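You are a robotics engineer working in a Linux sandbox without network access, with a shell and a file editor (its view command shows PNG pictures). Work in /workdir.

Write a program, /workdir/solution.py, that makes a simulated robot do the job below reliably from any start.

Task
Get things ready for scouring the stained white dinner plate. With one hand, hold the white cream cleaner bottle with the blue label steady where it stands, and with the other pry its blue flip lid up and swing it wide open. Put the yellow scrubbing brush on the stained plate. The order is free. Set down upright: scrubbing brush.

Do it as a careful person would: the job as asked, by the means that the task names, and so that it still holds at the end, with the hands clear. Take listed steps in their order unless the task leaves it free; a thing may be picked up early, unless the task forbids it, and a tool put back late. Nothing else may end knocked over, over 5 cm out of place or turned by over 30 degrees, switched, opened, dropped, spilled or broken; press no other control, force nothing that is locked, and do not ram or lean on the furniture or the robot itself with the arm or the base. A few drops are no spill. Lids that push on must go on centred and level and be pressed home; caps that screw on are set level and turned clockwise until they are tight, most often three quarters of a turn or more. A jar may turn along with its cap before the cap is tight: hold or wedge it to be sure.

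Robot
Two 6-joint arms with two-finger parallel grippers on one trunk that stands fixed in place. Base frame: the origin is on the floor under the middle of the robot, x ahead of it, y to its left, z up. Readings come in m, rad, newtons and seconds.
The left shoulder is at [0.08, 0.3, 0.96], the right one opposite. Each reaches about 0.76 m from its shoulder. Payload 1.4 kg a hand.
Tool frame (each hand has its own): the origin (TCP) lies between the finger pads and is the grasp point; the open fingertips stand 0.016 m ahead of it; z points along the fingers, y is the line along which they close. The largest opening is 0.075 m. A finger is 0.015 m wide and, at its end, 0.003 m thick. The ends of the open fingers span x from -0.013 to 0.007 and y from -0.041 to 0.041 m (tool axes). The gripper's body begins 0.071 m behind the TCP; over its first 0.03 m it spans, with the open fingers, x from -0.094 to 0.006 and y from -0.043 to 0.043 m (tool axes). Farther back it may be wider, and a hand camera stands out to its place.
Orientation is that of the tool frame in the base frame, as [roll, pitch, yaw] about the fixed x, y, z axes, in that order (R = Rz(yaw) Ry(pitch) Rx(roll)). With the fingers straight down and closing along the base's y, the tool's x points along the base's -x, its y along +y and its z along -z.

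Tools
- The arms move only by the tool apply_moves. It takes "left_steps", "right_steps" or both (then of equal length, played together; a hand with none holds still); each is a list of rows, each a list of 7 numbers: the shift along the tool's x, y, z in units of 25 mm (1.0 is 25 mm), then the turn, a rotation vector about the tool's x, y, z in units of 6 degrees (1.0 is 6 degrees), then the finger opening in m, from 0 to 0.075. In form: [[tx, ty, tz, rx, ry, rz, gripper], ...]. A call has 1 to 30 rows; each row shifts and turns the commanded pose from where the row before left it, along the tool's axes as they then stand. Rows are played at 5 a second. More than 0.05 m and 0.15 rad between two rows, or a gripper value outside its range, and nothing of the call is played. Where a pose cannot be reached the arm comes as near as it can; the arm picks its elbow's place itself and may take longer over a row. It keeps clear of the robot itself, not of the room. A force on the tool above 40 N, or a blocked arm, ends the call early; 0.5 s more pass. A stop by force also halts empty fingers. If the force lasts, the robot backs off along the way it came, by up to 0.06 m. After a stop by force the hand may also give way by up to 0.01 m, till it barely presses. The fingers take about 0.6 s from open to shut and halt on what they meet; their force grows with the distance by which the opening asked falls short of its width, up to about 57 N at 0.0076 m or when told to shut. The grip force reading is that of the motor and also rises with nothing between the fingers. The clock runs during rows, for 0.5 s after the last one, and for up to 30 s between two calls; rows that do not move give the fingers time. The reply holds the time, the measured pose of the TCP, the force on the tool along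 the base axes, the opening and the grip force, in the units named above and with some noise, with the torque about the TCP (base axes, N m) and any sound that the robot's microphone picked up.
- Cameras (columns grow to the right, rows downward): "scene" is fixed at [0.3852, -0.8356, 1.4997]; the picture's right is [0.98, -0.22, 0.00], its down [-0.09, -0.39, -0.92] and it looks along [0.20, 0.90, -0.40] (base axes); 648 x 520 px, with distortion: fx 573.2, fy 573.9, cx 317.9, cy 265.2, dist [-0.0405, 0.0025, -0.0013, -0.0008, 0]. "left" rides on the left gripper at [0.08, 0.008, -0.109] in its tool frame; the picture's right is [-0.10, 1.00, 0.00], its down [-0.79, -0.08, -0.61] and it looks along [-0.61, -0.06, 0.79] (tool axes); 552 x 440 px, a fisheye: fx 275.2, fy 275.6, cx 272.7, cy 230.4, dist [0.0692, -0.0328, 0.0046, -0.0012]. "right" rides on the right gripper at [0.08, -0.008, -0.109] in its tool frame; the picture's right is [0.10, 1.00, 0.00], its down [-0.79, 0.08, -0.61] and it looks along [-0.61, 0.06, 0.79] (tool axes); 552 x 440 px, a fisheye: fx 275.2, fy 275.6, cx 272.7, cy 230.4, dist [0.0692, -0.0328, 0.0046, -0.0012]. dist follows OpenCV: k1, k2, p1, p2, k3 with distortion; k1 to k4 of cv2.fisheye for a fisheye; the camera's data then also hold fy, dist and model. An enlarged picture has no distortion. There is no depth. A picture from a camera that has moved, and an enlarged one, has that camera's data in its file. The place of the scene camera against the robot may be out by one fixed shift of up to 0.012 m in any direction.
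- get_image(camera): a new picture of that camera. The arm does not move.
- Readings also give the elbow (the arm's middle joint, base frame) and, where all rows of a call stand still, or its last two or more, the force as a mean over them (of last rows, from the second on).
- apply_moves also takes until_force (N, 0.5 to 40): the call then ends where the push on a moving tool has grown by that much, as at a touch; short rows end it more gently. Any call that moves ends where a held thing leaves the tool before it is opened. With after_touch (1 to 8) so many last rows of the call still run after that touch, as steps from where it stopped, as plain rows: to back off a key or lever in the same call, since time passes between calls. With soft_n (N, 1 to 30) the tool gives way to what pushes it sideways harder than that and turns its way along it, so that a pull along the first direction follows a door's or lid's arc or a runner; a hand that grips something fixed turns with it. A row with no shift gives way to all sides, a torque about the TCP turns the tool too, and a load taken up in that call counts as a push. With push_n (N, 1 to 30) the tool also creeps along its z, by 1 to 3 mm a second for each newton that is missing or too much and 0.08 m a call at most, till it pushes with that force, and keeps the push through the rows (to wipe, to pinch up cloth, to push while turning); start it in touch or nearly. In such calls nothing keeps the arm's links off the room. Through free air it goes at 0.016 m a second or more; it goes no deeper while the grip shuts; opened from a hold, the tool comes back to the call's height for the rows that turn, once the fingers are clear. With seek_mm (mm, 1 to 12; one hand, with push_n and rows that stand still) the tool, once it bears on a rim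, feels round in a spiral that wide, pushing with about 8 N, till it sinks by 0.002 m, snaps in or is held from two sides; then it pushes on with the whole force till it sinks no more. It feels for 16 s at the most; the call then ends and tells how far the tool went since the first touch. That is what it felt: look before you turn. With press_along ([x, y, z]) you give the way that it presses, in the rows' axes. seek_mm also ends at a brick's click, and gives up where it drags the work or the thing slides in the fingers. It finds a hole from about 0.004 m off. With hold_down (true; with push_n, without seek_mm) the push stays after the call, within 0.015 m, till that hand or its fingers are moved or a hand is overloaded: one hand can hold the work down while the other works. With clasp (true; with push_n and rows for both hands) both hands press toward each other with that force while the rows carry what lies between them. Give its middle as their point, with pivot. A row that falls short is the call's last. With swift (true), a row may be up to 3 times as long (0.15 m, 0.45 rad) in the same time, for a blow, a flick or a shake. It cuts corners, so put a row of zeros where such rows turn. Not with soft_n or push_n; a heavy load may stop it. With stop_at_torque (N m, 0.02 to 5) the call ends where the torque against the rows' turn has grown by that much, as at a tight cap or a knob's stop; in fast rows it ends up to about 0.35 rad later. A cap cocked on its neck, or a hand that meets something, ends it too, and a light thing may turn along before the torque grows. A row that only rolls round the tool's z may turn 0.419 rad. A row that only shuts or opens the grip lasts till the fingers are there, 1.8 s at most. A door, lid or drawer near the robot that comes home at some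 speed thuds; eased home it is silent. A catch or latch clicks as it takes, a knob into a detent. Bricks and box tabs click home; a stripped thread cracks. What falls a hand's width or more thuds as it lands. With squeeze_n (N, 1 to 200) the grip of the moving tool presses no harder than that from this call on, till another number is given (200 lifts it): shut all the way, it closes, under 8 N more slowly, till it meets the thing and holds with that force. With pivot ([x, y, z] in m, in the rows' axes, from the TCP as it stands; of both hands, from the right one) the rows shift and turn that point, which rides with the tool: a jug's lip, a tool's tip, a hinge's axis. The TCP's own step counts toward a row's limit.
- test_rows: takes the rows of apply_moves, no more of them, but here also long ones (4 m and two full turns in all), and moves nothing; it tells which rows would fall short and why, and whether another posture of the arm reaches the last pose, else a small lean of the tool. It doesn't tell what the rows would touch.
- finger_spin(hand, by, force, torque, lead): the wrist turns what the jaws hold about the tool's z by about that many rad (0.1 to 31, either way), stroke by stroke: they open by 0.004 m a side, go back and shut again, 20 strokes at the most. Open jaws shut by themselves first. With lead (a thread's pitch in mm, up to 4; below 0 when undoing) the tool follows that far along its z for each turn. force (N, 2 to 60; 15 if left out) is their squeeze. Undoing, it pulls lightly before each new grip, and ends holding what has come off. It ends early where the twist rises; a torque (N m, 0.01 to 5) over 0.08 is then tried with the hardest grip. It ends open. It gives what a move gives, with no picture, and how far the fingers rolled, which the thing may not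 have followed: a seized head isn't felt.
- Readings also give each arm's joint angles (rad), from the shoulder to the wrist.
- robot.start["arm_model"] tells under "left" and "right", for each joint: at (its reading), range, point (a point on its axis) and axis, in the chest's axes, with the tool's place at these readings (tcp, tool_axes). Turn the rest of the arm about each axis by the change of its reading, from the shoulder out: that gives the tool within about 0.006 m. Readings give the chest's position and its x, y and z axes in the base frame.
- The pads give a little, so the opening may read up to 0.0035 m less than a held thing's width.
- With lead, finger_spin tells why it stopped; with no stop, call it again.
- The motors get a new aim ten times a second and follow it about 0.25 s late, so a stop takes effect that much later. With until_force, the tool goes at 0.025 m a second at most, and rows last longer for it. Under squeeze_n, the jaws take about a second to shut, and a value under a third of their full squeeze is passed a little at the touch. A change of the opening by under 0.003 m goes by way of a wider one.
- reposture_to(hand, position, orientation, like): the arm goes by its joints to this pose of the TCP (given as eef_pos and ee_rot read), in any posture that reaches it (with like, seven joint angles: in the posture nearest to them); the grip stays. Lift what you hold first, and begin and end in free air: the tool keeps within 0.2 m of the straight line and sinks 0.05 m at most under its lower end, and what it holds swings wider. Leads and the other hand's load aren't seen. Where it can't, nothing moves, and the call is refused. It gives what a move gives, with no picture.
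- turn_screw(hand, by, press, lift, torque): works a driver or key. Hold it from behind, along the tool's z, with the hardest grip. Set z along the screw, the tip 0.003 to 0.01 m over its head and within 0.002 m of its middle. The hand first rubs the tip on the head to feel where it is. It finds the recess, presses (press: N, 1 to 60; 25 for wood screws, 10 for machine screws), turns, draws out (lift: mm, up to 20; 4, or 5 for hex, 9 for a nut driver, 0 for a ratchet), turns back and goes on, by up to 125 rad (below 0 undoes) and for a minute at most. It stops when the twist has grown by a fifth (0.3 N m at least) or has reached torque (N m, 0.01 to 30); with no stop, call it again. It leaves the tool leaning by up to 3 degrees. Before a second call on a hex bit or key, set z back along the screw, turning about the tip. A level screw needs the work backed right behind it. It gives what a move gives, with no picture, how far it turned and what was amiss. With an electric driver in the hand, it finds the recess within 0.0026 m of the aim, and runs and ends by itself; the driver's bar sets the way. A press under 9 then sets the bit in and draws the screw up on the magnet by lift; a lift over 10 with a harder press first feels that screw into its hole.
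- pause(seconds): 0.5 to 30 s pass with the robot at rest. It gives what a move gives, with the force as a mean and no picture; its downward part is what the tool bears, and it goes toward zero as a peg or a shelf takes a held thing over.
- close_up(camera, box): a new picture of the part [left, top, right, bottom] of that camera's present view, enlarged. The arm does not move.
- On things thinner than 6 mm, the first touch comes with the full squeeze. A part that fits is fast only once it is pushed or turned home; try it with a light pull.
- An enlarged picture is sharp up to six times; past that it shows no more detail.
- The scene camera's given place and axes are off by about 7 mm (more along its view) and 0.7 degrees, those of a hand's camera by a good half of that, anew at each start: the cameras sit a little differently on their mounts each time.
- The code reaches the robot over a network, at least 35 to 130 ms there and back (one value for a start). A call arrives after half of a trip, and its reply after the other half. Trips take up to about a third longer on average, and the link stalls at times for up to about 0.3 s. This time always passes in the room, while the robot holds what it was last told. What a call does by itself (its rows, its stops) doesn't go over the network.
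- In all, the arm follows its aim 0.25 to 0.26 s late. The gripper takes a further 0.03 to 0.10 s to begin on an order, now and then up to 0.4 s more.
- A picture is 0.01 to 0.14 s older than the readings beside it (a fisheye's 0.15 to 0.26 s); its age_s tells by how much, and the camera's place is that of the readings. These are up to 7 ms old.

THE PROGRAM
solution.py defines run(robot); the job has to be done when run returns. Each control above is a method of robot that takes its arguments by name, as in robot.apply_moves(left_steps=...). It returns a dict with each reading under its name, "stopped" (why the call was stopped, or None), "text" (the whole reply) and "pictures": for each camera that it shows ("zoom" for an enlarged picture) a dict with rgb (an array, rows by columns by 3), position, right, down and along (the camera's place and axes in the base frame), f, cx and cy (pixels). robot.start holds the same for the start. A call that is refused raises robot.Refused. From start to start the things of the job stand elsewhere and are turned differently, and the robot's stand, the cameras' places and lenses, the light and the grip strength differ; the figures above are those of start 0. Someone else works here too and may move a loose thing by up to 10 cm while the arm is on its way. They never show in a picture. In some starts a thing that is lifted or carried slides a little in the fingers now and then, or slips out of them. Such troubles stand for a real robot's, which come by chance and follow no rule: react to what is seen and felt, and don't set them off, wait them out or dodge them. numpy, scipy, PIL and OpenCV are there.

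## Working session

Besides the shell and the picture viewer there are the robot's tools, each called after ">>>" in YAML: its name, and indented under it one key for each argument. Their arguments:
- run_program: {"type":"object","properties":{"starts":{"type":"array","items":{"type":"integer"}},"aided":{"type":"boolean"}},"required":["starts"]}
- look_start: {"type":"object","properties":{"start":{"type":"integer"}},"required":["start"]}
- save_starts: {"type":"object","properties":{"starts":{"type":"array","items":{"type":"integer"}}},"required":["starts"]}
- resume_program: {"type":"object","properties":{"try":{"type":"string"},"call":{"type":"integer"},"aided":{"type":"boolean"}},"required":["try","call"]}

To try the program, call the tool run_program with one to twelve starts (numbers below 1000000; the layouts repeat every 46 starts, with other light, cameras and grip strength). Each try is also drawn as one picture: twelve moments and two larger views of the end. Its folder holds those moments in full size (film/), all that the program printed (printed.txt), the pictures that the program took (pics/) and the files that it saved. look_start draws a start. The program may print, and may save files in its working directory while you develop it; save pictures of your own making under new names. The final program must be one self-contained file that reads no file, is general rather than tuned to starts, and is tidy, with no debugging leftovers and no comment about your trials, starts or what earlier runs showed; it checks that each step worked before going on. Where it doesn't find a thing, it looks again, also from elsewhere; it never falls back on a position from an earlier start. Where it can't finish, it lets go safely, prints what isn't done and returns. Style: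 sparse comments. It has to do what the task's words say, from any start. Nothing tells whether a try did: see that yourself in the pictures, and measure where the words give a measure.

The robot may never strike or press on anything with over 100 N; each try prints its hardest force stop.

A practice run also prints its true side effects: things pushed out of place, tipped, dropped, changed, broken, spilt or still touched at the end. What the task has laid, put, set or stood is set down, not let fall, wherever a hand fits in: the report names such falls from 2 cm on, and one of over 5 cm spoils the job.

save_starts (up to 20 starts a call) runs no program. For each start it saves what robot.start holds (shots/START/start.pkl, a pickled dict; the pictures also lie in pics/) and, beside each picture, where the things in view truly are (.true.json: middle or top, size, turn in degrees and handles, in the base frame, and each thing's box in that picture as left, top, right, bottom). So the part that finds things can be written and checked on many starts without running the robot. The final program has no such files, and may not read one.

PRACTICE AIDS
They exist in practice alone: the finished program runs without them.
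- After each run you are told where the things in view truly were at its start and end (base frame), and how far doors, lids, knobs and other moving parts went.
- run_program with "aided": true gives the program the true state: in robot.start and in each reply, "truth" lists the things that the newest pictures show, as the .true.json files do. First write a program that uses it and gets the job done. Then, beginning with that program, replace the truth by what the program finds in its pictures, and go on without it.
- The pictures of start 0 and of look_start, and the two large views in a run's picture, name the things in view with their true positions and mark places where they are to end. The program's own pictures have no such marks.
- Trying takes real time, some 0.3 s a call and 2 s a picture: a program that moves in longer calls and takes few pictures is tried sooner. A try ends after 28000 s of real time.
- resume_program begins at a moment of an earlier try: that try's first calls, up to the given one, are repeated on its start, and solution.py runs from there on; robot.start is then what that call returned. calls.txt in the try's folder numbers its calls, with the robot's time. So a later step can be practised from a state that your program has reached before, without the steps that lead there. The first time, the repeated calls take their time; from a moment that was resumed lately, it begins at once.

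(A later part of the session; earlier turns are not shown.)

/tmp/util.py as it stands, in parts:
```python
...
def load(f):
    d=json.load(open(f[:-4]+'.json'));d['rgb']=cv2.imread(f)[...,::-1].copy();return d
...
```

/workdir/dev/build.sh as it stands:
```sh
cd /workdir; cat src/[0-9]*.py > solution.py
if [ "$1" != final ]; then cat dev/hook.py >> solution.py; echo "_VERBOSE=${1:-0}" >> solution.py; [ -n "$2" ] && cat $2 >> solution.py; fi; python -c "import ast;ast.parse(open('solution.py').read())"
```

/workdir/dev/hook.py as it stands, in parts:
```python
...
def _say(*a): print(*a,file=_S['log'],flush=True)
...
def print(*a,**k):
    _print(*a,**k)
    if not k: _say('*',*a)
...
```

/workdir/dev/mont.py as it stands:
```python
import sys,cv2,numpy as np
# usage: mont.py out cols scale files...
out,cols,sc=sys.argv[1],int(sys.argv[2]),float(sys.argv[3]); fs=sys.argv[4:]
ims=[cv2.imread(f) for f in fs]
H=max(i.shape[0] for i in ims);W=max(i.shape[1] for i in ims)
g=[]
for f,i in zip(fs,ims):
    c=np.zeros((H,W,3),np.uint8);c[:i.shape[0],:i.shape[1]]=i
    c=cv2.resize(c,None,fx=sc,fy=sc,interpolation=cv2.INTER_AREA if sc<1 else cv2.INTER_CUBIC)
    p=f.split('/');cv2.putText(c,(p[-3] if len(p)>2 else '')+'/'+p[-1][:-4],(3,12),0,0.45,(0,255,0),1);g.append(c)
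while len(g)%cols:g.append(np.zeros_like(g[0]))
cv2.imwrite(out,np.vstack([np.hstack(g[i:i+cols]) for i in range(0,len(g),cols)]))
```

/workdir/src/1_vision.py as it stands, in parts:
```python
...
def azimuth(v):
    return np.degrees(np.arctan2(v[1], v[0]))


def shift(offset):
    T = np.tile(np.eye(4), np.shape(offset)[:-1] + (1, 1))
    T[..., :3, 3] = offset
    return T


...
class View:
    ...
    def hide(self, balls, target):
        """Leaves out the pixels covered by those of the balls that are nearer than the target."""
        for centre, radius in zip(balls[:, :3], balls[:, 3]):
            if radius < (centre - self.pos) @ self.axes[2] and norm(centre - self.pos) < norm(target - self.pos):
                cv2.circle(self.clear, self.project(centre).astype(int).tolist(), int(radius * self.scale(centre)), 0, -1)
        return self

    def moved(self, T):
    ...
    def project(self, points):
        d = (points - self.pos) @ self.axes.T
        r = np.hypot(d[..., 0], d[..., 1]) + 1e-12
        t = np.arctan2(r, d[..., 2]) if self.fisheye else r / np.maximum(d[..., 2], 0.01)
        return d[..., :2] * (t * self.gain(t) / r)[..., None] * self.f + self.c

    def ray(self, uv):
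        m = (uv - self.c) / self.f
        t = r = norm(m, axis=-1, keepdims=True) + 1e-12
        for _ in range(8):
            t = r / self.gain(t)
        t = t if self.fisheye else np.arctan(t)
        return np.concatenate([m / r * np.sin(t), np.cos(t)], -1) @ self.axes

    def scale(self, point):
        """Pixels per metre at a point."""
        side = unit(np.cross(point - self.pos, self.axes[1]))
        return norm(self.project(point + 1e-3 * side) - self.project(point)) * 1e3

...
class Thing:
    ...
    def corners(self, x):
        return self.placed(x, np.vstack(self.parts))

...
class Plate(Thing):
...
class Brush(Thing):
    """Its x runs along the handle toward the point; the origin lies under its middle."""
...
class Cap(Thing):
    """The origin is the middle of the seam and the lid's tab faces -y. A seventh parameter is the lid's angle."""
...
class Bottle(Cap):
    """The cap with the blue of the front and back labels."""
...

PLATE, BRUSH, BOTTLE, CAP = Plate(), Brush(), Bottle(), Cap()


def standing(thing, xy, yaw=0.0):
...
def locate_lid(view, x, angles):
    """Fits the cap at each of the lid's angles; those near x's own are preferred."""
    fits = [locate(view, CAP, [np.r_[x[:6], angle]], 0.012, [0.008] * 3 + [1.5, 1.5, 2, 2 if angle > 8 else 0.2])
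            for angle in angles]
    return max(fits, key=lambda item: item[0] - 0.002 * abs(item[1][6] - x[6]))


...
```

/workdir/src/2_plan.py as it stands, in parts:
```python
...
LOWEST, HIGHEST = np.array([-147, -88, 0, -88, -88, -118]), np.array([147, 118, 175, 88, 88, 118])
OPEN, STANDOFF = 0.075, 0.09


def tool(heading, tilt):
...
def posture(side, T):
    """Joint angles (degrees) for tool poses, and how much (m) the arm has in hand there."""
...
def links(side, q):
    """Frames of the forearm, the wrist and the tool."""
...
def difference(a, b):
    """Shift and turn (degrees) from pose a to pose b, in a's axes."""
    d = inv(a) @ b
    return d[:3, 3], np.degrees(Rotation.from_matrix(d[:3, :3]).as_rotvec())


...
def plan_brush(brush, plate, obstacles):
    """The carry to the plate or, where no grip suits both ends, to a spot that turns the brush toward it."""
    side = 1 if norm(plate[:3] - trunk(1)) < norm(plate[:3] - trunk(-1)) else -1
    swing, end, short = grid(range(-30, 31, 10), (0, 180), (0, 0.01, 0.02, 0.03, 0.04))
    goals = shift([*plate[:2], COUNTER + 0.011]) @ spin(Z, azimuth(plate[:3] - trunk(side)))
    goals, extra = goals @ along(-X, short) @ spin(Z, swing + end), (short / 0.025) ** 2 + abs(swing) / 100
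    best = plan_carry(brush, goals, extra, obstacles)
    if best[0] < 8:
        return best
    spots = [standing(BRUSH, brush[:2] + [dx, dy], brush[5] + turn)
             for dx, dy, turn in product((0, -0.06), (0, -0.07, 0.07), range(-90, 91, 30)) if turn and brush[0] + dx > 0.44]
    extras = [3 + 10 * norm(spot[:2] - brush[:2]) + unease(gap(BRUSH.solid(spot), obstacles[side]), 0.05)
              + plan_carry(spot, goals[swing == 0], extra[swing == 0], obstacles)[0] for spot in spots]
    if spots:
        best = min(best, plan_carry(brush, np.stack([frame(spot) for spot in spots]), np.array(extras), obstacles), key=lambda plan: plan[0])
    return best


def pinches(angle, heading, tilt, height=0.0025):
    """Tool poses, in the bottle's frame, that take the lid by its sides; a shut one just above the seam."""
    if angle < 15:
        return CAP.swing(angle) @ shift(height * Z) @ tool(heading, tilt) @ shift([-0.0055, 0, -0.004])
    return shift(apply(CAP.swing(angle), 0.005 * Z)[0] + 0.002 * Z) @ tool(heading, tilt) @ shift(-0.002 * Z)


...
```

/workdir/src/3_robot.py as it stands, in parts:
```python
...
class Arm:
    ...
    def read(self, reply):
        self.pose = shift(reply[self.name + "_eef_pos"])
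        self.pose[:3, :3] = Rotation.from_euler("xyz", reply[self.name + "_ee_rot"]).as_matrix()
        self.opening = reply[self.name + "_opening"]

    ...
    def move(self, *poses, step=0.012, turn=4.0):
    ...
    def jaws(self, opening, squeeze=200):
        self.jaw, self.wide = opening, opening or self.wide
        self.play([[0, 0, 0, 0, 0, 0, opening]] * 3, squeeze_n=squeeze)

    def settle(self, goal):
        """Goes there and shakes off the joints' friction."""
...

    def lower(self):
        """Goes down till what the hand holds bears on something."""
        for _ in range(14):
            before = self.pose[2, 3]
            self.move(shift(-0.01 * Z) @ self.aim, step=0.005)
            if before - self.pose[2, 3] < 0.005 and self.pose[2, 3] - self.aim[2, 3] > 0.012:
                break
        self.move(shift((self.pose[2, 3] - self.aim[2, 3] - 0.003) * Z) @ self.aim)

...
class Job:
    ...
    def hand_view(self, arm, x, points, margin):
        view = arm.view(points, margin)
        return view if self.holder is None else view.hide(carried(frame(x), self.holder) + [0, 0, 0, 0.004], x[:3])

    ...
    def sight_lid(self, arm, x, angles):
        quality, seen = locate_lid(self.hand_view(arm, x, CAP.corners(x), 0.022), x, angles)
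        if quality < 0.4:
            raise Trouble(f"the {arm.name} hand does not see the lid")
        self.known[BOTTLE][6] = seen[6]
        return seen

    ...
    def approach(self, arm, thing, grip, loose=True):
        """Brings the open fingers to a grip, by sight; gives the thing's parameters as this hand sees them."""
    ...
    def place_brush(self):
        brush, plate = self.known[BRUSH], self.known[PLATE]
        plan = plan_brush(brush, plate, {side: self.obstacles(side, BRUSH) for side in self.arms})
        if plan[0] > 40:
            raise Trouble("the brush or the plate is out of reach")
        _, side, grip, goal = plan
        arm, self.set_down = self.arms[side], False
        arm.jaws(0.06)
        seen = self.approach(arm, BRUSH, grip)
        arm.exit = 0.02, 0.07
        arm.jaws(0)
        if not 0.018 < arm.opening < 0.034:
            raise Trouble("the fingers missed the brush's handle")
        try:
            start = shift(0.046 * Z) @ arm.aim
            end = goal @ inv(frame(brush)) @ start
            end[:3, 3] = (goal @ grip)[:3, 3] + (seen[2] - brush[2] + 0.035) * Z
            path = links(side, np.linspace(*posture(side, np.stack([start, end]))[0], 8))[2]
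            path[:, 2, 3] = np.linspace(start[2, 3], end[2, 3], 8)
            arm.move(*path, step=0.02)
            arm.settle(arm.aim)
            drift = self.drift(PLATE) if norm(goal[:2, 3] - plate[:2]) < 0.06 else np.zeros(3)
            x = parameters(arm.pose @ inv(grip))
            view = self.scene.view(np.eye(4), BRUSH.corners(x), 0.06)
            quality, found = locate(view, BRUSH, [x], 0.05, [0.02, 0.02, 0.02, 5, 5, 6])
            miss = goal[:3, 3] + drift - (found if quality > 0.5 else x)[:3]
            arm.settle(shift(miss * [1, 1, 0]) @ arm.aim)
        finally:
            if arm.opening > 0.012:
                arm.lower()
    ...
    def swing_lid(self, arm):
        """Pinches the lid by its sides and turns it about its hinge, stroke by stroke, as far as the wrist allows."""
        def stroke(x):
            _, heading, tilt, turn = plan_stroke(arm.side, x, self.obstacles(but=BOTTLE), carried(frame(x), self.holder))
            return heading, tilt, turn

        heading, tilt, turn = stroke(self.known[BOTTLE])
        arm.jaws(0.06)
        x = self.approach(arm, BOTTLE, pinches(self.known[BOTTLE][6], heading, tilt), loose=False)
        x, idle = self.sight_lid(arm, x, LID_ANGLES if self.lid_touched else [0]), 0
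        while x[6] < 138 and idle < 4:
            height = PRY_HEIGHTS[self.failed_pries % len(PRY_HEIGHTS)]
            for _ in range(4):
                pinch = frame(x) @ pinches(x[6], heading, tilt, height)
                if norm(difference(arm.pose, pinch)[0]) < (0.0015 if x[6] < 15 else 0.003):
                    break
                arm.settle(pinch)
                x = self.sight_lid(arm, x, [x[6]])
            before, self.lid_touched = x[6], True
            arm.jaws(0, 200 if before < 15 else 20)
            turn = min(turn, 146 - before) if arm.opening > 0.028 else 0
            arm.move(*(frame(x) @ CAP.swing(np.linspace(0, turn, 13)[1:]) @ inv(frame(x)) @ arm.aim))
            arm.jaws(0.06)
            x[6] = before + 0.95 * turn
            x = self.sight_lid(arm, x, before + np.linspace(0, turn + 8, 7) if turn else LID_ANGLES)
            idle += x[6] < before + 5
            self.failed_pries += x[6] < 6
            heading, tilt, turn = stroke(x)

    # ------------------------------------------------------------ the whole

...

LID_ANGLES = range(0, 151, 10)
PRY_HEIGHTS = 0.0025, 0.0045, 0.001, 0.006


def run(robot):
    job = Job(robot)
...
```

```bash
cd /workdir && grep -H "Brush.*S 0.05" runs/02[3-9]_*/dbg.txt runs/03*/dbg.txt | sed 's/runs.//; s/.dbg.txt:fit[0-9]* c[0-9]* Brush//' | cut -c1-120; python dev/sum.py 032 33 8 29 7 40
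```

```text
031_start25 q0.76 [791 -189 917|-2.8 2.3 37.8] true [785 -177 917|3.0 0.0 38.0] S 0.05
031_start33 q0.85 [732 -92 940|1.9 0.7 -171.1] true [728 -95 941|2.0 0.0 -171.0] S 0.05
032_start27 q0.81 [739 -80 946|1.0 0.4 -162.4] true [747 -84 942|2.0 0.0 -164.0] S 0.05
032_start29 q0.83 [619 -304 939|-1.4 0.4 179.4] true [635 -293 942|3.0 0.0 180.0] S 0.05
032_start33 q0.88 [734 -99 938|-3.6 -0.5 -170.9] true [730 -98 939|4.0 0.0 -171.0] S 0.05
032_start40 q0.83 [715 -133 939|-1.9 2.2 -169.6] true [709 -153 937|3.0 0.0 -169.0] S 0.05
032_start7 q0.76 [559 -26 933|2.4 -0.2 -0.8] true [548 -16 934|4.0 0.0 -2.0] S 0.05
032_start7 q0.78 [792 -151 934|-0.6 2.9 12.1] true [783 -136 933|3.0 0.0 12.0] S 0.05
032_start8 q0.80 [637 -155 947|1.3 -0.4 -167.7] true [650 -160 949|3.0 0.0 -167.0] S 0.05
7(7) |brush 7.1 1 h0 t30 r0 * the brush has been moved |brush 7.9 1 h7 t29 r12 J26 |brush 3.7 -1 h0 t20 r0 J25 |hold 19.1 -1 h108 t-26 r0 z-34 J46 37Caq0.36 0/0 !c182   ['left : row 20 (row 20: joint 4 at its end ; short by 0.01 m and 0.035 rad)'] * the left hand does not see the lid |hold 18.7 -1 h108 t-26 r0 z-34 J47 0/0 J40 15/16 15/15^4.0 10/17 9/17 8/17 J39 33/40 29/40 32/40 28/40 J37 54/65 J38 75/85 J36 101/94 94/94 90/94 88/94 87/94 J34 108/108 J36 120/122 122/123 121/123 J36 144/142 S147/142
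8(8) |brush 0.3 -1 h180 t37 r0 J26 |hold 5.4 1 h0 t12 r0 z-107 J45 0/0 J39 25/26 J40 48/50 J40 57/39 52/39 48/39 J40 58/50 J40 91/26 88/25 86/25 83/25 J37 92/37 92/36 J37 90/53 88/53 84/53 J39 83/62 79/62 78/62 J40 92/82 88/82 J40 96/90 93/90 J40 101/99 J40 97/92 96/93 95/93 J40 104/103 J40 105/100 S100/100 |hold 4.9 1 h0 t12 r0 z-107 J45 92/100 93/100 J40 103/115 106/115 109/115 J40 126/126 125/127 J40 137/138 J40 143/146 S145/146
29(29) |brush 0.0 -1 h180 t37 r0 J26 |hold 4.0 1 h0 t12 r0 z-107 J45 0/0 J39 33/36 34/35 J40 56/59 J39 79/82 J40 !c151   ["right : row 11 (row 11: the arm can't take that pose from this posture; short by 0.006 m and 0.035 "] 111/0 114/0 J0 89/0 J0 74/0 73/0 J0 68/0 J0 60/0 S0/0 |hold 4.0 1 h0 t12 r0 z-107 J45 0/0 J39 34/36 33/36 J39 59/59 J40 !c280   ["right : row 9 (row 9: the arm can't take that pose from this posture; short by 0.006 m and 0.035 ra"] 84/41 83/40 82/40 J38 84/52 81/52 77/52 73/52 J39 83/73 80/73 78/73 J40 93/95 95/95 95/96 J40 110/106 109/106 J40 115/119 116/119 115/119 J40 133/130 J40 139/128 S132/128
33(33) |brush 4.4 -1 h-169 t23 r24 J25 |hold 30.0 |hold 16.5 -1 h96 t-26 r0 z-34 J45 |hold 17.1 -1 h96 t-26 r0 z-34 J39 0/0 J39 0/0 J39 14/14 13/14 14/14 13/14 J39 48/49 47/49 J36 83/87 84/87 J34 108/112 52Caq0.35 109/113 * the left hand does not see the lid S112/113 |hold 17.0 -1 h96 t-26 r0 z-34 J39 66Caq0.0 110/113 * the left hand does not see the lid S112/113 |hold 16.9 -1 h96 t-26 r0 z-34 J39 104/113 106/113 109/113 83Caq0.0 109/113 * the left hand does not see the lid S112/113 |hold 17.0 -1 h96 t-26 r0 z-34 J39 120/113 118/113 J36 126/121 123/121 J37 131/132 132/132 133/132 132/132 133/132 J38 10Caq0.0 147/141 * the left hand does not see the lid S140/141
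40(40) |brush 1.0 -1 h180 t30 r0 J25 |hold 30.0 |hold 14.6 -1 h108 t-26 r0 z-34 J45 |hold 23.4 -1 h108 t-18 r0 z-32 J52 0/0 J39 21/23 23/23 J40 44/45 42/45 J36 79/83 80/83 82/83 J36 117/114 116/114 J36 141/134 S132/134
```

```bash
cd /workdir && awk '/plan hold/{f=1} f' runs/032_start29/dbg.txt | cut -c1-170 | sed -n 1,48p
```

```text
plan hold 4.0 1 h0 t12 r0 z-107
fit14 c59 Bottle q0.87 [507 82 1110|-0.5 0.3 -20.1|-0] true [519 79 1106|0.0 0.0 -21.0|-0] S 0.11
fit15 c61 Bottle q0.88 [507 82 1110|-0.5 0.3 -20.1|-0] true [519 79 1106|0.0 0.0 -21.0|-0] S 0.11
fit16 c62 Bottle q0.78 [508 76 1130|-1.0 -1.5 -21.4|-0] true [519 79 1106|0.0 0.0 -21.0|-0] H 0.05
  settle left 2 [-0.1  1.2 -0.1] [-0.4 -0.1 -0.2]
fit17 c67 Bottle q0.80 [510 77 1129|-0.9 -1.1 -21.1|-0] true [519 79 1106|0.0 0.0 -21.0|-0] H 0.015
fit18 c70 Bottle q0.77 [509 78 1128|-0.9 -1.5 -21.3|-0] true [519 79 1106|0.0 0.0 -21.0|-0] H 0.015
fit19 c73 Bottle q0.61 [508 80 1126|-1.0 -1.9 -21.4|-0] true [519 79 1106|0.0 0.0 -21.0|-0] H 0.01
  c76 jaws left (0, 40) 0.0454 [ 0.  -0.6 -0.1] [ 0.2 -0.  -0. ]
fit20 c81 Bottle q0.80 [532 77 1084|-5.2 7.4 -20.6|-0] true [519 79 1106|0.0 0.0 -21.0|-0] H 0.05
  settle right 2 [ 0.7 -0.   0. ] [-0.1  0.1  0.1]
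fit21 c86 Bottle q0.68 [536 74 1087|-4.2 7.2 -21.6|-0] true [519 79 1106|0.0 0.0 -21.0|-0] H 0.015
  settle right 2 [-1.2 -0.6 -0.1] [ 0.  -0.  -0.1]
fit22 c91 Bottle q0.73 [538 78 1089|-3.8 6.8 -20.5|-0] true [519 79 1106|0.0 0.0 -21.0|-0] H 0.015
  settle right 2 [1.5 0.4 0. ] [0.  0.2 0.1]
fit23 c96 Cap q0.61 [537 74 1091|-3.8 5.4 -21.4|-0] true [520 79 1106|0.0 0.0 -21.0|-0] H 
  settle right 3 [-2.6  0.3  0.4] [ 0.  -0.5 -0.3]
fit24 c103 Cap q0.72 [537 72 1089|-3.9 5.3 -21.4|-0] true [520 79 1106|0.0 0.0 -21.0|-0] H 
  settle right 3 [-2.4 -0.8 -0.3] [ 0.2 -0.2 -0.1]
fit25 c110 Cap q0.71 [537 72 1089|-3.8 5.4 -21.1|-0] true [520 79 1106|0.0 0.0 -21.0|-0] H 
  settle right 2 [0.2 0.5 0.1] [-0.1  0.   0.4]
fit26 c115 Cap q0.68 [538 73 1090|-3.6 5.6 -21.7|-0] true [520 79 1106|0.0 0.0 -21.0|-0] H 
  c116 jaws right (0, 200) 0.0389 [-0.2 -0.4 -0.3] [-0. -0. -0.]
fit27 c119 Cap q0.88 [531 70 1091|-2.0 7.0 -21.8|33] true [520 79 1106|0.0 0.0 -21.0|36] H 
  settle right 3 [ 2.9 -0.5 -0.4] [0.2 0.2 0.5]
fit28 c126 Cap q0.87 [535 73 1089|-2.7 5.9 -21.1|33] true [521 80 1106|0.0 0.0 -21.0|36] H 
  settle right 2 [-0.2 -0.4  1.1] [ 0.1 -0.1 -0.2]
fit29 c131 Cap q0.87 [536 72 1089|-2.8 5.8 -21.3|34] true [521 80 1106|0.0 0.0 -21.0|35] H 
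  c132 jaws right (0, 20) 0.0396 [ 0.1 -0.5 -0.6] [-0.1  0.   0. ]
fit30 c135 Cap q0.90 [531 71 1094|-2.9 6.2 -21.3|56] true [521 81 1106|1.0 0.0 -20.0|59] H 
  settle right 2 [-0.   0.2 -0. ] [-0.2  0.  -0.2]
fit31 c140 Cap q0.86 [536 73 1089|-2.9 6.0 -20.8|56] true [521 80 1106|0.0 0.0 -20.0|59] H 
  settle right 2 [-1.   0.2  0.1] [-0.1 -0.1 -0.2]
fit32 c145 Cap q0.87 [536 72 1089|-2.7 5.8 -21.2|56] true [521 80 1106|0.0 0.0 -20.0|59] H 
  c146 jaws right (0, 20) 0.0392 [0.  0.7 0.5] [-0.1 -0.   0. ]
fit33 c149 Cap q0.89 [532 72 1095|-3.0 6.5 -20.5|79] true [522 81 1106|1.0 0.0 -20.0|82] H 
  c150 jaws right (0, 20) 0.0396 [-1.8  2.6 -0.5] [-0.7 -0.3  0.2]
c151 apply_moves None ["right hand out of reach, approached as far as the arm can: row 11 (row 11: the arm can't take that pose from this posture; short by 0.006 m and 0.
fit34 c153 Cap q0.51 [520 62 1116|-0.5 2.9 -20.2|111] true [518 72 1106|1.0 0.0 -22.0|-0] H 
  settle right 3 [ 2.5 -0.2 -0. ] [0.3 0.5 0.2]
fit35 c160 Cap q0.57 [528 66 1095|-2.5 5.7 -19.1|114] true [519 73 1106|0.0 0.0 -21.0|-0] H 
fit36 c163 Cap q0.70 [530 65 1093|-1.6 5.3 -19.0|114] true [519 73 1106|0.0 0.0 -21.0|-0] H 
fit37 c166 Cap q0.70 [531 64 1092|-1.6 5.4 -19.4|114] true [519 73 1106|0.0 0.0 -21.0|-0] H 
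  c167 jaws right (0, 20) 0.0 [ 0.   0.1 -0. ] [-0.1  0.1  0.1]
fit38 c170 Cap q0.80 [531 64 1092|-1.3 5.6 -20.7|89] true [519 73 1106|0.0 0.0 -21.0|-0] H 
  settle right 2 [-1.2  0.1 -0.4] [ 0.1 -0.2 -0.1]
fit39 c175 Cap q0.72 [533 66 1090|-1.2 5.4 -20.7|89] true [519 73 1106|0.0 0.0 -21.0|-0] H 
  settle right 3 [-0.  -0.7  0.1] [-0.1 -0.1  0.1]
```

```bash
cd /workdir && R=runs/032_start29 && sed -n 149,154p $R/calls.txt; python dev/mont.py dev/m.png 4 0.6 $R/fit29.jpg $R/fit30.jpg $R/fit32.jpg $R/fit33.jpg $R/fit34.jpg $R/fit35.jpg $R/fit37.jpg $R/fit38.jpg; cat > dev/t20.py <<'EOF'
import sys,pickle,glob,re,numpy as np
exec(open('src/1_vision.py').read()+open('src/2_plan.py').read())
Q=pickle.load(open(sys.argv[1]+'/q.pkl','rb'))
side=int(sys.argv[2])
np.set_printoptions(suppress=True,linewidth=200)
for k,(n,qa,qp,jaw) in enumerate(Q):
    if n==12:
        for j in (k-1,k):
            P=links(side,Q[j][2])[2];A=links(side,Q[j][1])[2]
            print(k,Q[j][2].round(0),(P[:3,3]*1e3).round(0),'h%.0f t%.0f r%.0f'%(azimuth(P[:3,2]),np.degrees(np.arcsin(-P[2,2])),np.degrees(np.arcsin(P[2,1]))),(difference(A,P)[0]*1e3).round(0))
EOF
python dev/t20.py $R -1
```

```text
149 207.2 s close_up
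150 210.2 s apply_moves
151 212.9 s apply_moves
152 214.3 s apply_moves
153 214.3 s close_up
154 216.7 s apply_moves
73 [ 25.  37.  89. -57.  49.  21.] [ 536.   68. 1096.] h76 t-13 r5 [0. 1. 0.]
73 [ 27.  52.  26.  50.  47. -14.] [ 528.   68. 1079.] h80 t25 r14 [24. -3. 11.]
84 [ 28.  31.  89. -40.  40.  11.] [ 539.   77. 1106.] h68 t-7 r4 [-0. -0.  1.]
84 [30. 38. 53. 21. 39. -9.] [ 537.   84. 1114.] h70 t16 r4 [-3.  5. -4.]
93 [ 28.  32.  86. -38.  40.  11.] [ 541.   83. 1111.] h69 t-7 r4 [-1.  0.  0.]
93 [30. 41. 46. 24. 39. -9.] [ 540.   90. 1118.] h71 t16 r5 [-4.  4. -4.]
94 [30. 41. 46. 24. 39. -9.] [ 540.   90. 1118.] h71 t16 r5 [-4.  4. -4.]
94 [ 32.  49.  18.  58.  30. -21.] [ 522.   65. 1116.] h67 t30 r-1 [ 0. -0.  0.]
105 [ 29.  34.  72. -12.  42.   2.] [ 542.   91. 1110.] h71 t3 r5 [ 1. -1. -1.]
105 [ 29.  34.  72. -12.  43.   2.] [ 542.   91. 1110.] h71 t3 r5 [ 0.  0. -0.]
116 [ 28.  33.  86. -41.  40.  12.] [ 544.   86. 1112.] h69 t-9 r5 [-0. -1.  0.]
116 [ 28.  33.  86. -41.  40.  12.] [ 543.   86. 1114.] h69 t-9 r4 [-1.  1.  1.]
119 [ 25.  38.  83. -52.  50.  21.] [ 541.   77. 1115.] h77 t-13 r5 [-1.  1. -1.]
119 [ 25.  38.  83. -52.  50.  21.] [ 541.   77. 1115.] h77 t-13 r5 [-0. -0. -0.]
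120 [ 25.  38.  83. -52.  50.  21.] [ 541.   77. 1115.] h77 t-13 r5 [-0. -0. -0.]
120 [ 25.  38.  83. -52.  50.  21.] [ 541.   77. 1115.] h77 t-13 r5 [-0. -0.  0.]
161 [ 24.  38.  89. -58.  51.  21.] [ 539.   61. 1097.] h77 t-13 r4 [-0. -0.  0.]
161 [ 26.  53.  23.  53.  48. -16.] [ 527.   62. 1079.] h82 t25 r14 [25. -1. 11.]
168 [ 27.  30.  90. -40.  42.  11.] [ 537.   69. 1105.] h69 t-7 r4 [-0. -0. -1.]
168 [ 28.  37.  52.  23.  41. -10.] [ 537.   76. 1115.] h71 t17 r5 [-4.  4. -3.]
169 [ 28.  37.  52.  23.  41. -10.] [ 537.   76. 1115.] h71 t17 r5 [-4.  4. -3.]
169 [ 30.  51.  19.  58.  33. -20.] [ 525.   62. 1093.] h70 t32 r3 [0. 0. 0.]
178 [ 26.  36.  71. -15.  53.   4.] [ 541.   79. 1112.] h78 t1 r6 [ 2. -0. -0.]
178 [27. 42. 47. 21. 51. -8.] [ 537.   82. 1115.] h80 t12 r8 [-2.  5. -2.]
191 [ 26.  34.  90. -53.  41.  19.] [ 543.   74. 1118.] h69 t-15 r6 [-2. -0. -0.]
191 [28. 34. 63.  5. 42. -3.] [ 541.   81. 1122.] h71 t9 r6 [-2.  5. -3.]
196 [ 24.  40.  79. -49.  54.  23.] [ 545.   77. 1116.] h80 t-12 r6 [-1.  0. -0.]
196 [26. 49. 36. 26. 55. -6.] [ 543.   86. 1115.] h83 t12 r11 [ 0.  4. -0.]
207 [ 26.  36.  72. -21.  52.   7.] [ 542.   85. 1115.] h78 t-1 r5 [-0.  1.  0.]
207 [27. 42. 50. 14. 50. -6.] [ 542.   89. 1116.] h79 t10 r7 [-2.  2. -1.]
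214 [ 28.  33.  74. -13.  40.   2.] [ 546.   86. 1112.] h69 t3 r4 [ 1. -1. -0.]
214 [30. 39. 52. 19. 39. -8.] [ 543.   88. 1112.] h70 t15 r5 [-2.  3. -3.]
223 [ 27.  37.  73. -22.  50.   6.] [ 546.   89. 1108.] h77 t-1 r4 [ 2. -0. -0.]
223 [28. 41. 53. 11. 49. -5.] [ 545.   92. 1110.] h78 t10 r6 [-4.  3. -1.]
224 [28. 41. 53. 11. 49. -5.] [ 545.   92. 1110.] h78 t10 r6 [-4.  3. -1.]
224 [ 29.  51.  25.  41.  44. -17.] [ 543.   87. 1117.] h76 t19 r3 [-22.  -6.  -0.]
```

View /workdir/dev/m.png

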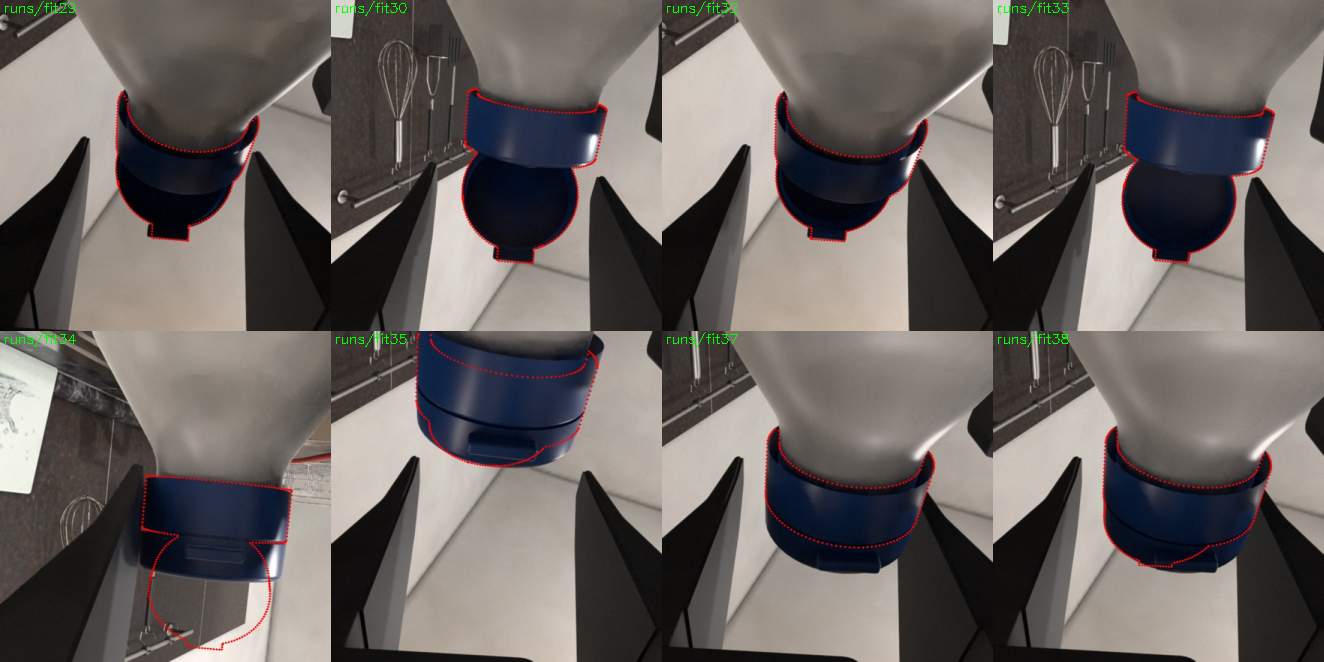

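```bash
cd /workdir && A=runs/032_start27; B=runs/032_start33; C=runs/032_start7; grep -h "Cap q0.[0-3]" $A/dbg.txt $B/dbg.txt $C/dbg.txt | cut -c1-120; python dev/mont.py dev/m.png 4 0.6 $A/fit52.jpg $A/fit53.jpg $A/fit68.jpg $A/fit94.jpg $B/fit52.jpg $B/fit66.jpg $B/fit83.jpg $B/fit110.jpg $C/fit37.jpg
```

```text
fit53 c191 Cap q0.00 [607 245 1112|0.4 -1.2 298.5|21] true [606 246 1106|0.0 0.0 -60.0|22] H 
fit68 c252 Cap q0.00 [606 249 1112|-0.0 -2.7 298.7|21] true [607 247 1106|0.0 0.0 -61.0|22] H 
fit94 c367 Cap q0.00 [598 255 1114|-0.4 -2.0 299.6|139] true [595 256 1106|1.0 0.0 -60.0|127] H 
fit52 c210 Cap q0.35 [526 282 1115|-0.3 0.3 333.4|109] true [514 274 1106|0.0 0.0 -26.0|113] H 
fit66 c270 Cap q0.00 [518 280 1113|0.2 -0.5 -29.7|110] true [514 275 1106|0.0 0.0 -29.0|113] H 
fit83 c335 Cap q0.00 [522 281 1116|-4.1 2.5 328.3|109] true [514 276 1106|0.0 0.0 -30.0|113] H 
fit106 c421 Cap q0.00 [513 280 1112|2.7 0.8 -33.5|147] true [513 277 1106|0.0 0.0 -32.0|141] H 
fit37 c179 Cap q0.36 [614 128 1109|1.4 -0.1 326.9|0] true [621 133 1106|2.0 0.0 -45.0|-0] H 
```

View /workdir/dev/m.png

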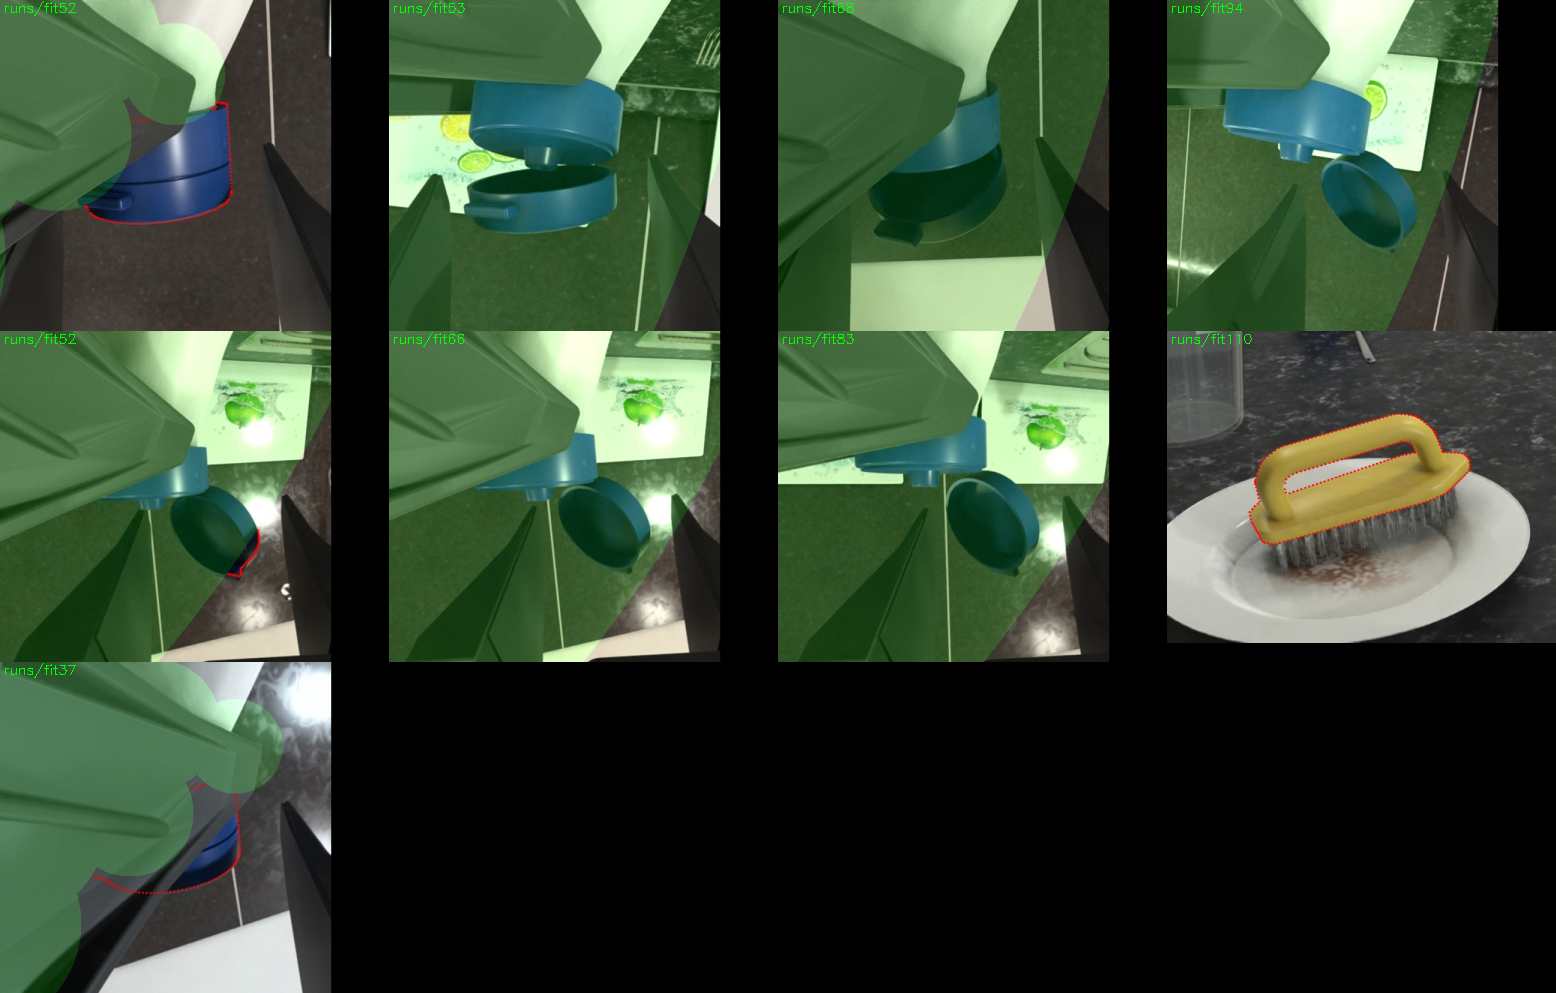

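```bash
cd /workdir && python - <<'EOF'
import re
def sub(path, old, new):
    s=open(path).read(); assert s.count(old)==1,(path,old,s.count(old)); open(path,'w').write(s.replace(old,new))
V,P,R='src/1_vision.py','src/2_plan.py','src/3_robot.py'
sub(V,'''        for centre, radius in zip(balls[:, :3], balls[:, 3]):
            if radius < (centre - self.pos) @ self.axes[2] and norm(centre - self.pos) < norm(target - self.pos):
                cv2.circle(self.clear, self.project(centre).astype(int).tolist(), int(radius * self.scale(centre)), 0, -1)
        return self
''','''        centres = balls[:, :3] - self.pos
        tangent = norm(centres, axis=1) ** 2 - balls[:, 3] ** 2
        near = (tangent > 0) & (norm(centres, axis=1) < norm(target - self.pos))
        rays = self.ray(np.stack(np.meshgrid(*(np.arange(1.5, n, 4) for n in self.size)), -1))
        free = (rays @ centres[near].T < np.sqrt(tangent[near])).all(-1)
        self.clear = cv2.resize(free.astype(np.float32), tuple(self.size))
        return self
''')
sub(V,'''key=lambda item: item[0] - 0.002 * abs(item[1][6] - x[6]))''','''key=lambda item: item[0] - 0.002 * min(abs(item[1][6] - x[6]), 35))''')
sub(V,'''PLATE, BRUSH, BOTTLE, CAP = Plate(), Brush(), Bottle(), Cap()
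''','''PLATE, BRUSH, BOTTLE, CAP = Plate(), Brush(), Bottle(), Cap()
LID_ANGLES = range(0, 151, 10)
''')
sub(P,'''(0, 180), (0, 0.01, 0.02, 0.03, 0.04))''','''(0, 180), np.linspace(0, 0.05, 6))''')
sub(P,'''OPEN, STANDOFF = 0.075, 0.09
''','''OPEN, STANDOFF = 0.075, 0.09
PRY_HEIGHTS = 0.0025, 0.0045, 0.001, 0.006
''')
sub(R,'''LID_ANGLES = range(0, 151, 10)
PRY_HEIGHTS = 0.0025, 0.0045, 0.001, 0.006


''','')
sub(R,'''    def lower(self):
''','''    def carry(self, *poses):
        """Goes from pose to pose, making up for how far the arm sags."""
        for pose in poses:
            self.move(shift(0.9 * (self.aim - self.pose)[2, 3] * Z) @ pose, step=0.02)

    def lower(self):
''')
sub(R,'''            path = links(side, np.linspace(*posture(side, np.stack([start, end]))[0], 8))[2]
            path[:, 2, 3] = np.linspace(start[2, 3], end[2, 3], 8)
            arm.move(*path, step=0.02)
            arm.settle(arm.aim)
''','''            path = links(side, np.linspace(*posture(side, np.stack([start, end]))[0], 10))[2]
            path[:, 2, 3] = np.linspace(start[2, 3], end[2, 3], 10)
            arm.carry(start, *path)
            arm.settle(end)
''')
sub(R,'''        quality, seen = locate_lid(self.hand_view(arm, x, CAP.corners(x), 0.022), x, angles)
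''','''        view = self.hand_view(arm, x, CAP.corners(x), 0.022)
        quality, seen = locate_lid(view, x, angles)
        if quality < 0.7 and self.lid_touched:
            quality, seen = locate_lid(view, x, [*angles, *LID_ANGLES])
''')
sub(R,'''        heading, tilt, turn = stroke(self.known[BOTTLE])
        arm.jaws(0.06)
        x = self.approach(arm, BOTTLE, pinches(self.known[BOTTLE][6], heading, tilt), loose=False)
''','''        arm.jaws(0.06)
        x = self.approach(arm, BOTTLE, pinches(self.known[BOTTLE][6], *stroke(self.known[BOTTLE])[:2]), loose=False)
''')
sub(R,'''            height = PRY_HEIGHTS[self.failed_pries % len(PRY_HEIGHTS)]
''','''            heading, tilt, turn = stroke(x)
            height = PRY_HEIGHTS[self.failed_pries % len(PRY_HEIGHTS)]
''')
sub(R,'''                if norm(difference(arm.pose, pinch)[0]) < (0.0015 if x[6] < 15 else 0.003):
''','''                offset, rotation = difference(arm.pose, pinch)
                if norm(offset) < (0.0015 if x[6] < 15 else 0.003) and norm(rotation) < 4:
''')
sub(R,'''            self.failed_pries += x[6] < 6
            heading, tilt, turn = stroke(x)
''','''            self.failed_pries += x[6] < 6
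''')
h=open('dev/hook.py').read()
h=h.replace("_Q=[]\n","""def _carry(s,*poses):
    z=[]
    for p in poses: _oc(s,p);z.append(round((s.pose-p)[2,3]*1000))
    _say('  carry',z)
_oc=Arm.carry;Arm.carry=_carry
_Q=[]
""")
open('dev/hook.py','w').write(h)
EOF
cat dev/sum.py; bash dev/build.sh 0
```

```text
import sys,glob,re,os
runs=sorted(glob.glob('/workdir/runs/*'));k=sys.argv[1] if len(sys.argv)>1 else runs[-1].split('/')[-1][:3]
for d in sorted(glob.glob(f'/workdir/runs/{k}_*'),key=lambda d:int(d.split('start')[1])):
    s=int(d.split('start')[1]);o=[f'{s}({s%46})'];low=[]
    if len(sys.argv)>2 and str(s) not in sys.argv[2:]: continue
    for l in open(d+'/dbg.txt') if os.path.exists(d+'/dbg.txt') else []:
        l=l.strip()
        if l.startswith('plan'): o.append('|'+re.sub(r' \[.*','',l[5:]))
        elif l.startswith('fit'):
            q=float(re.search(r'q([\d.]+)',l)[1]);n=l.split()[2]
            if q<0.45 and not l.endswith('S 0.11') and not l.endswith('S 0.04'): o.append(f'{l[3:5]}{n[:2]}q{q}')
            if n=='Cap':
                a=re.findall(r'\|(-?\d+)\]',l);t=re.search(r'true \[.*?\|([\d.]+)',l)
                e=('S' if ' S' in l else '')+f'{abs(int(a[0]))}'+(f'/{abs(int(a[1]))}' if len(a)>1 else '')+(f'^{t[1]}' if t and float(t[1])>2 else '')
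                if o[-1]!=e: o.append(e)
        elif 'jaws' in l:
            w=float(re.search(r'\) ([\d.]+) ',l)[1]);o.append(f'J{w*1000:.0f}')
        elif re.match(r'c\d+ ',l): o.append('!'+re.sub(r"apply_moves|None|hand out of reach, approached as far as the arm can|the commanded pose is now the measured one|\(1 is at the shoulder\)",'',l)[:110].replace('stopped in','').replace('the held thing left the tool','SLIP'))
        elif l.startswith('*') and 'was stopped' not in l: o.append(l[:60])
    print(' '.join(o))
```

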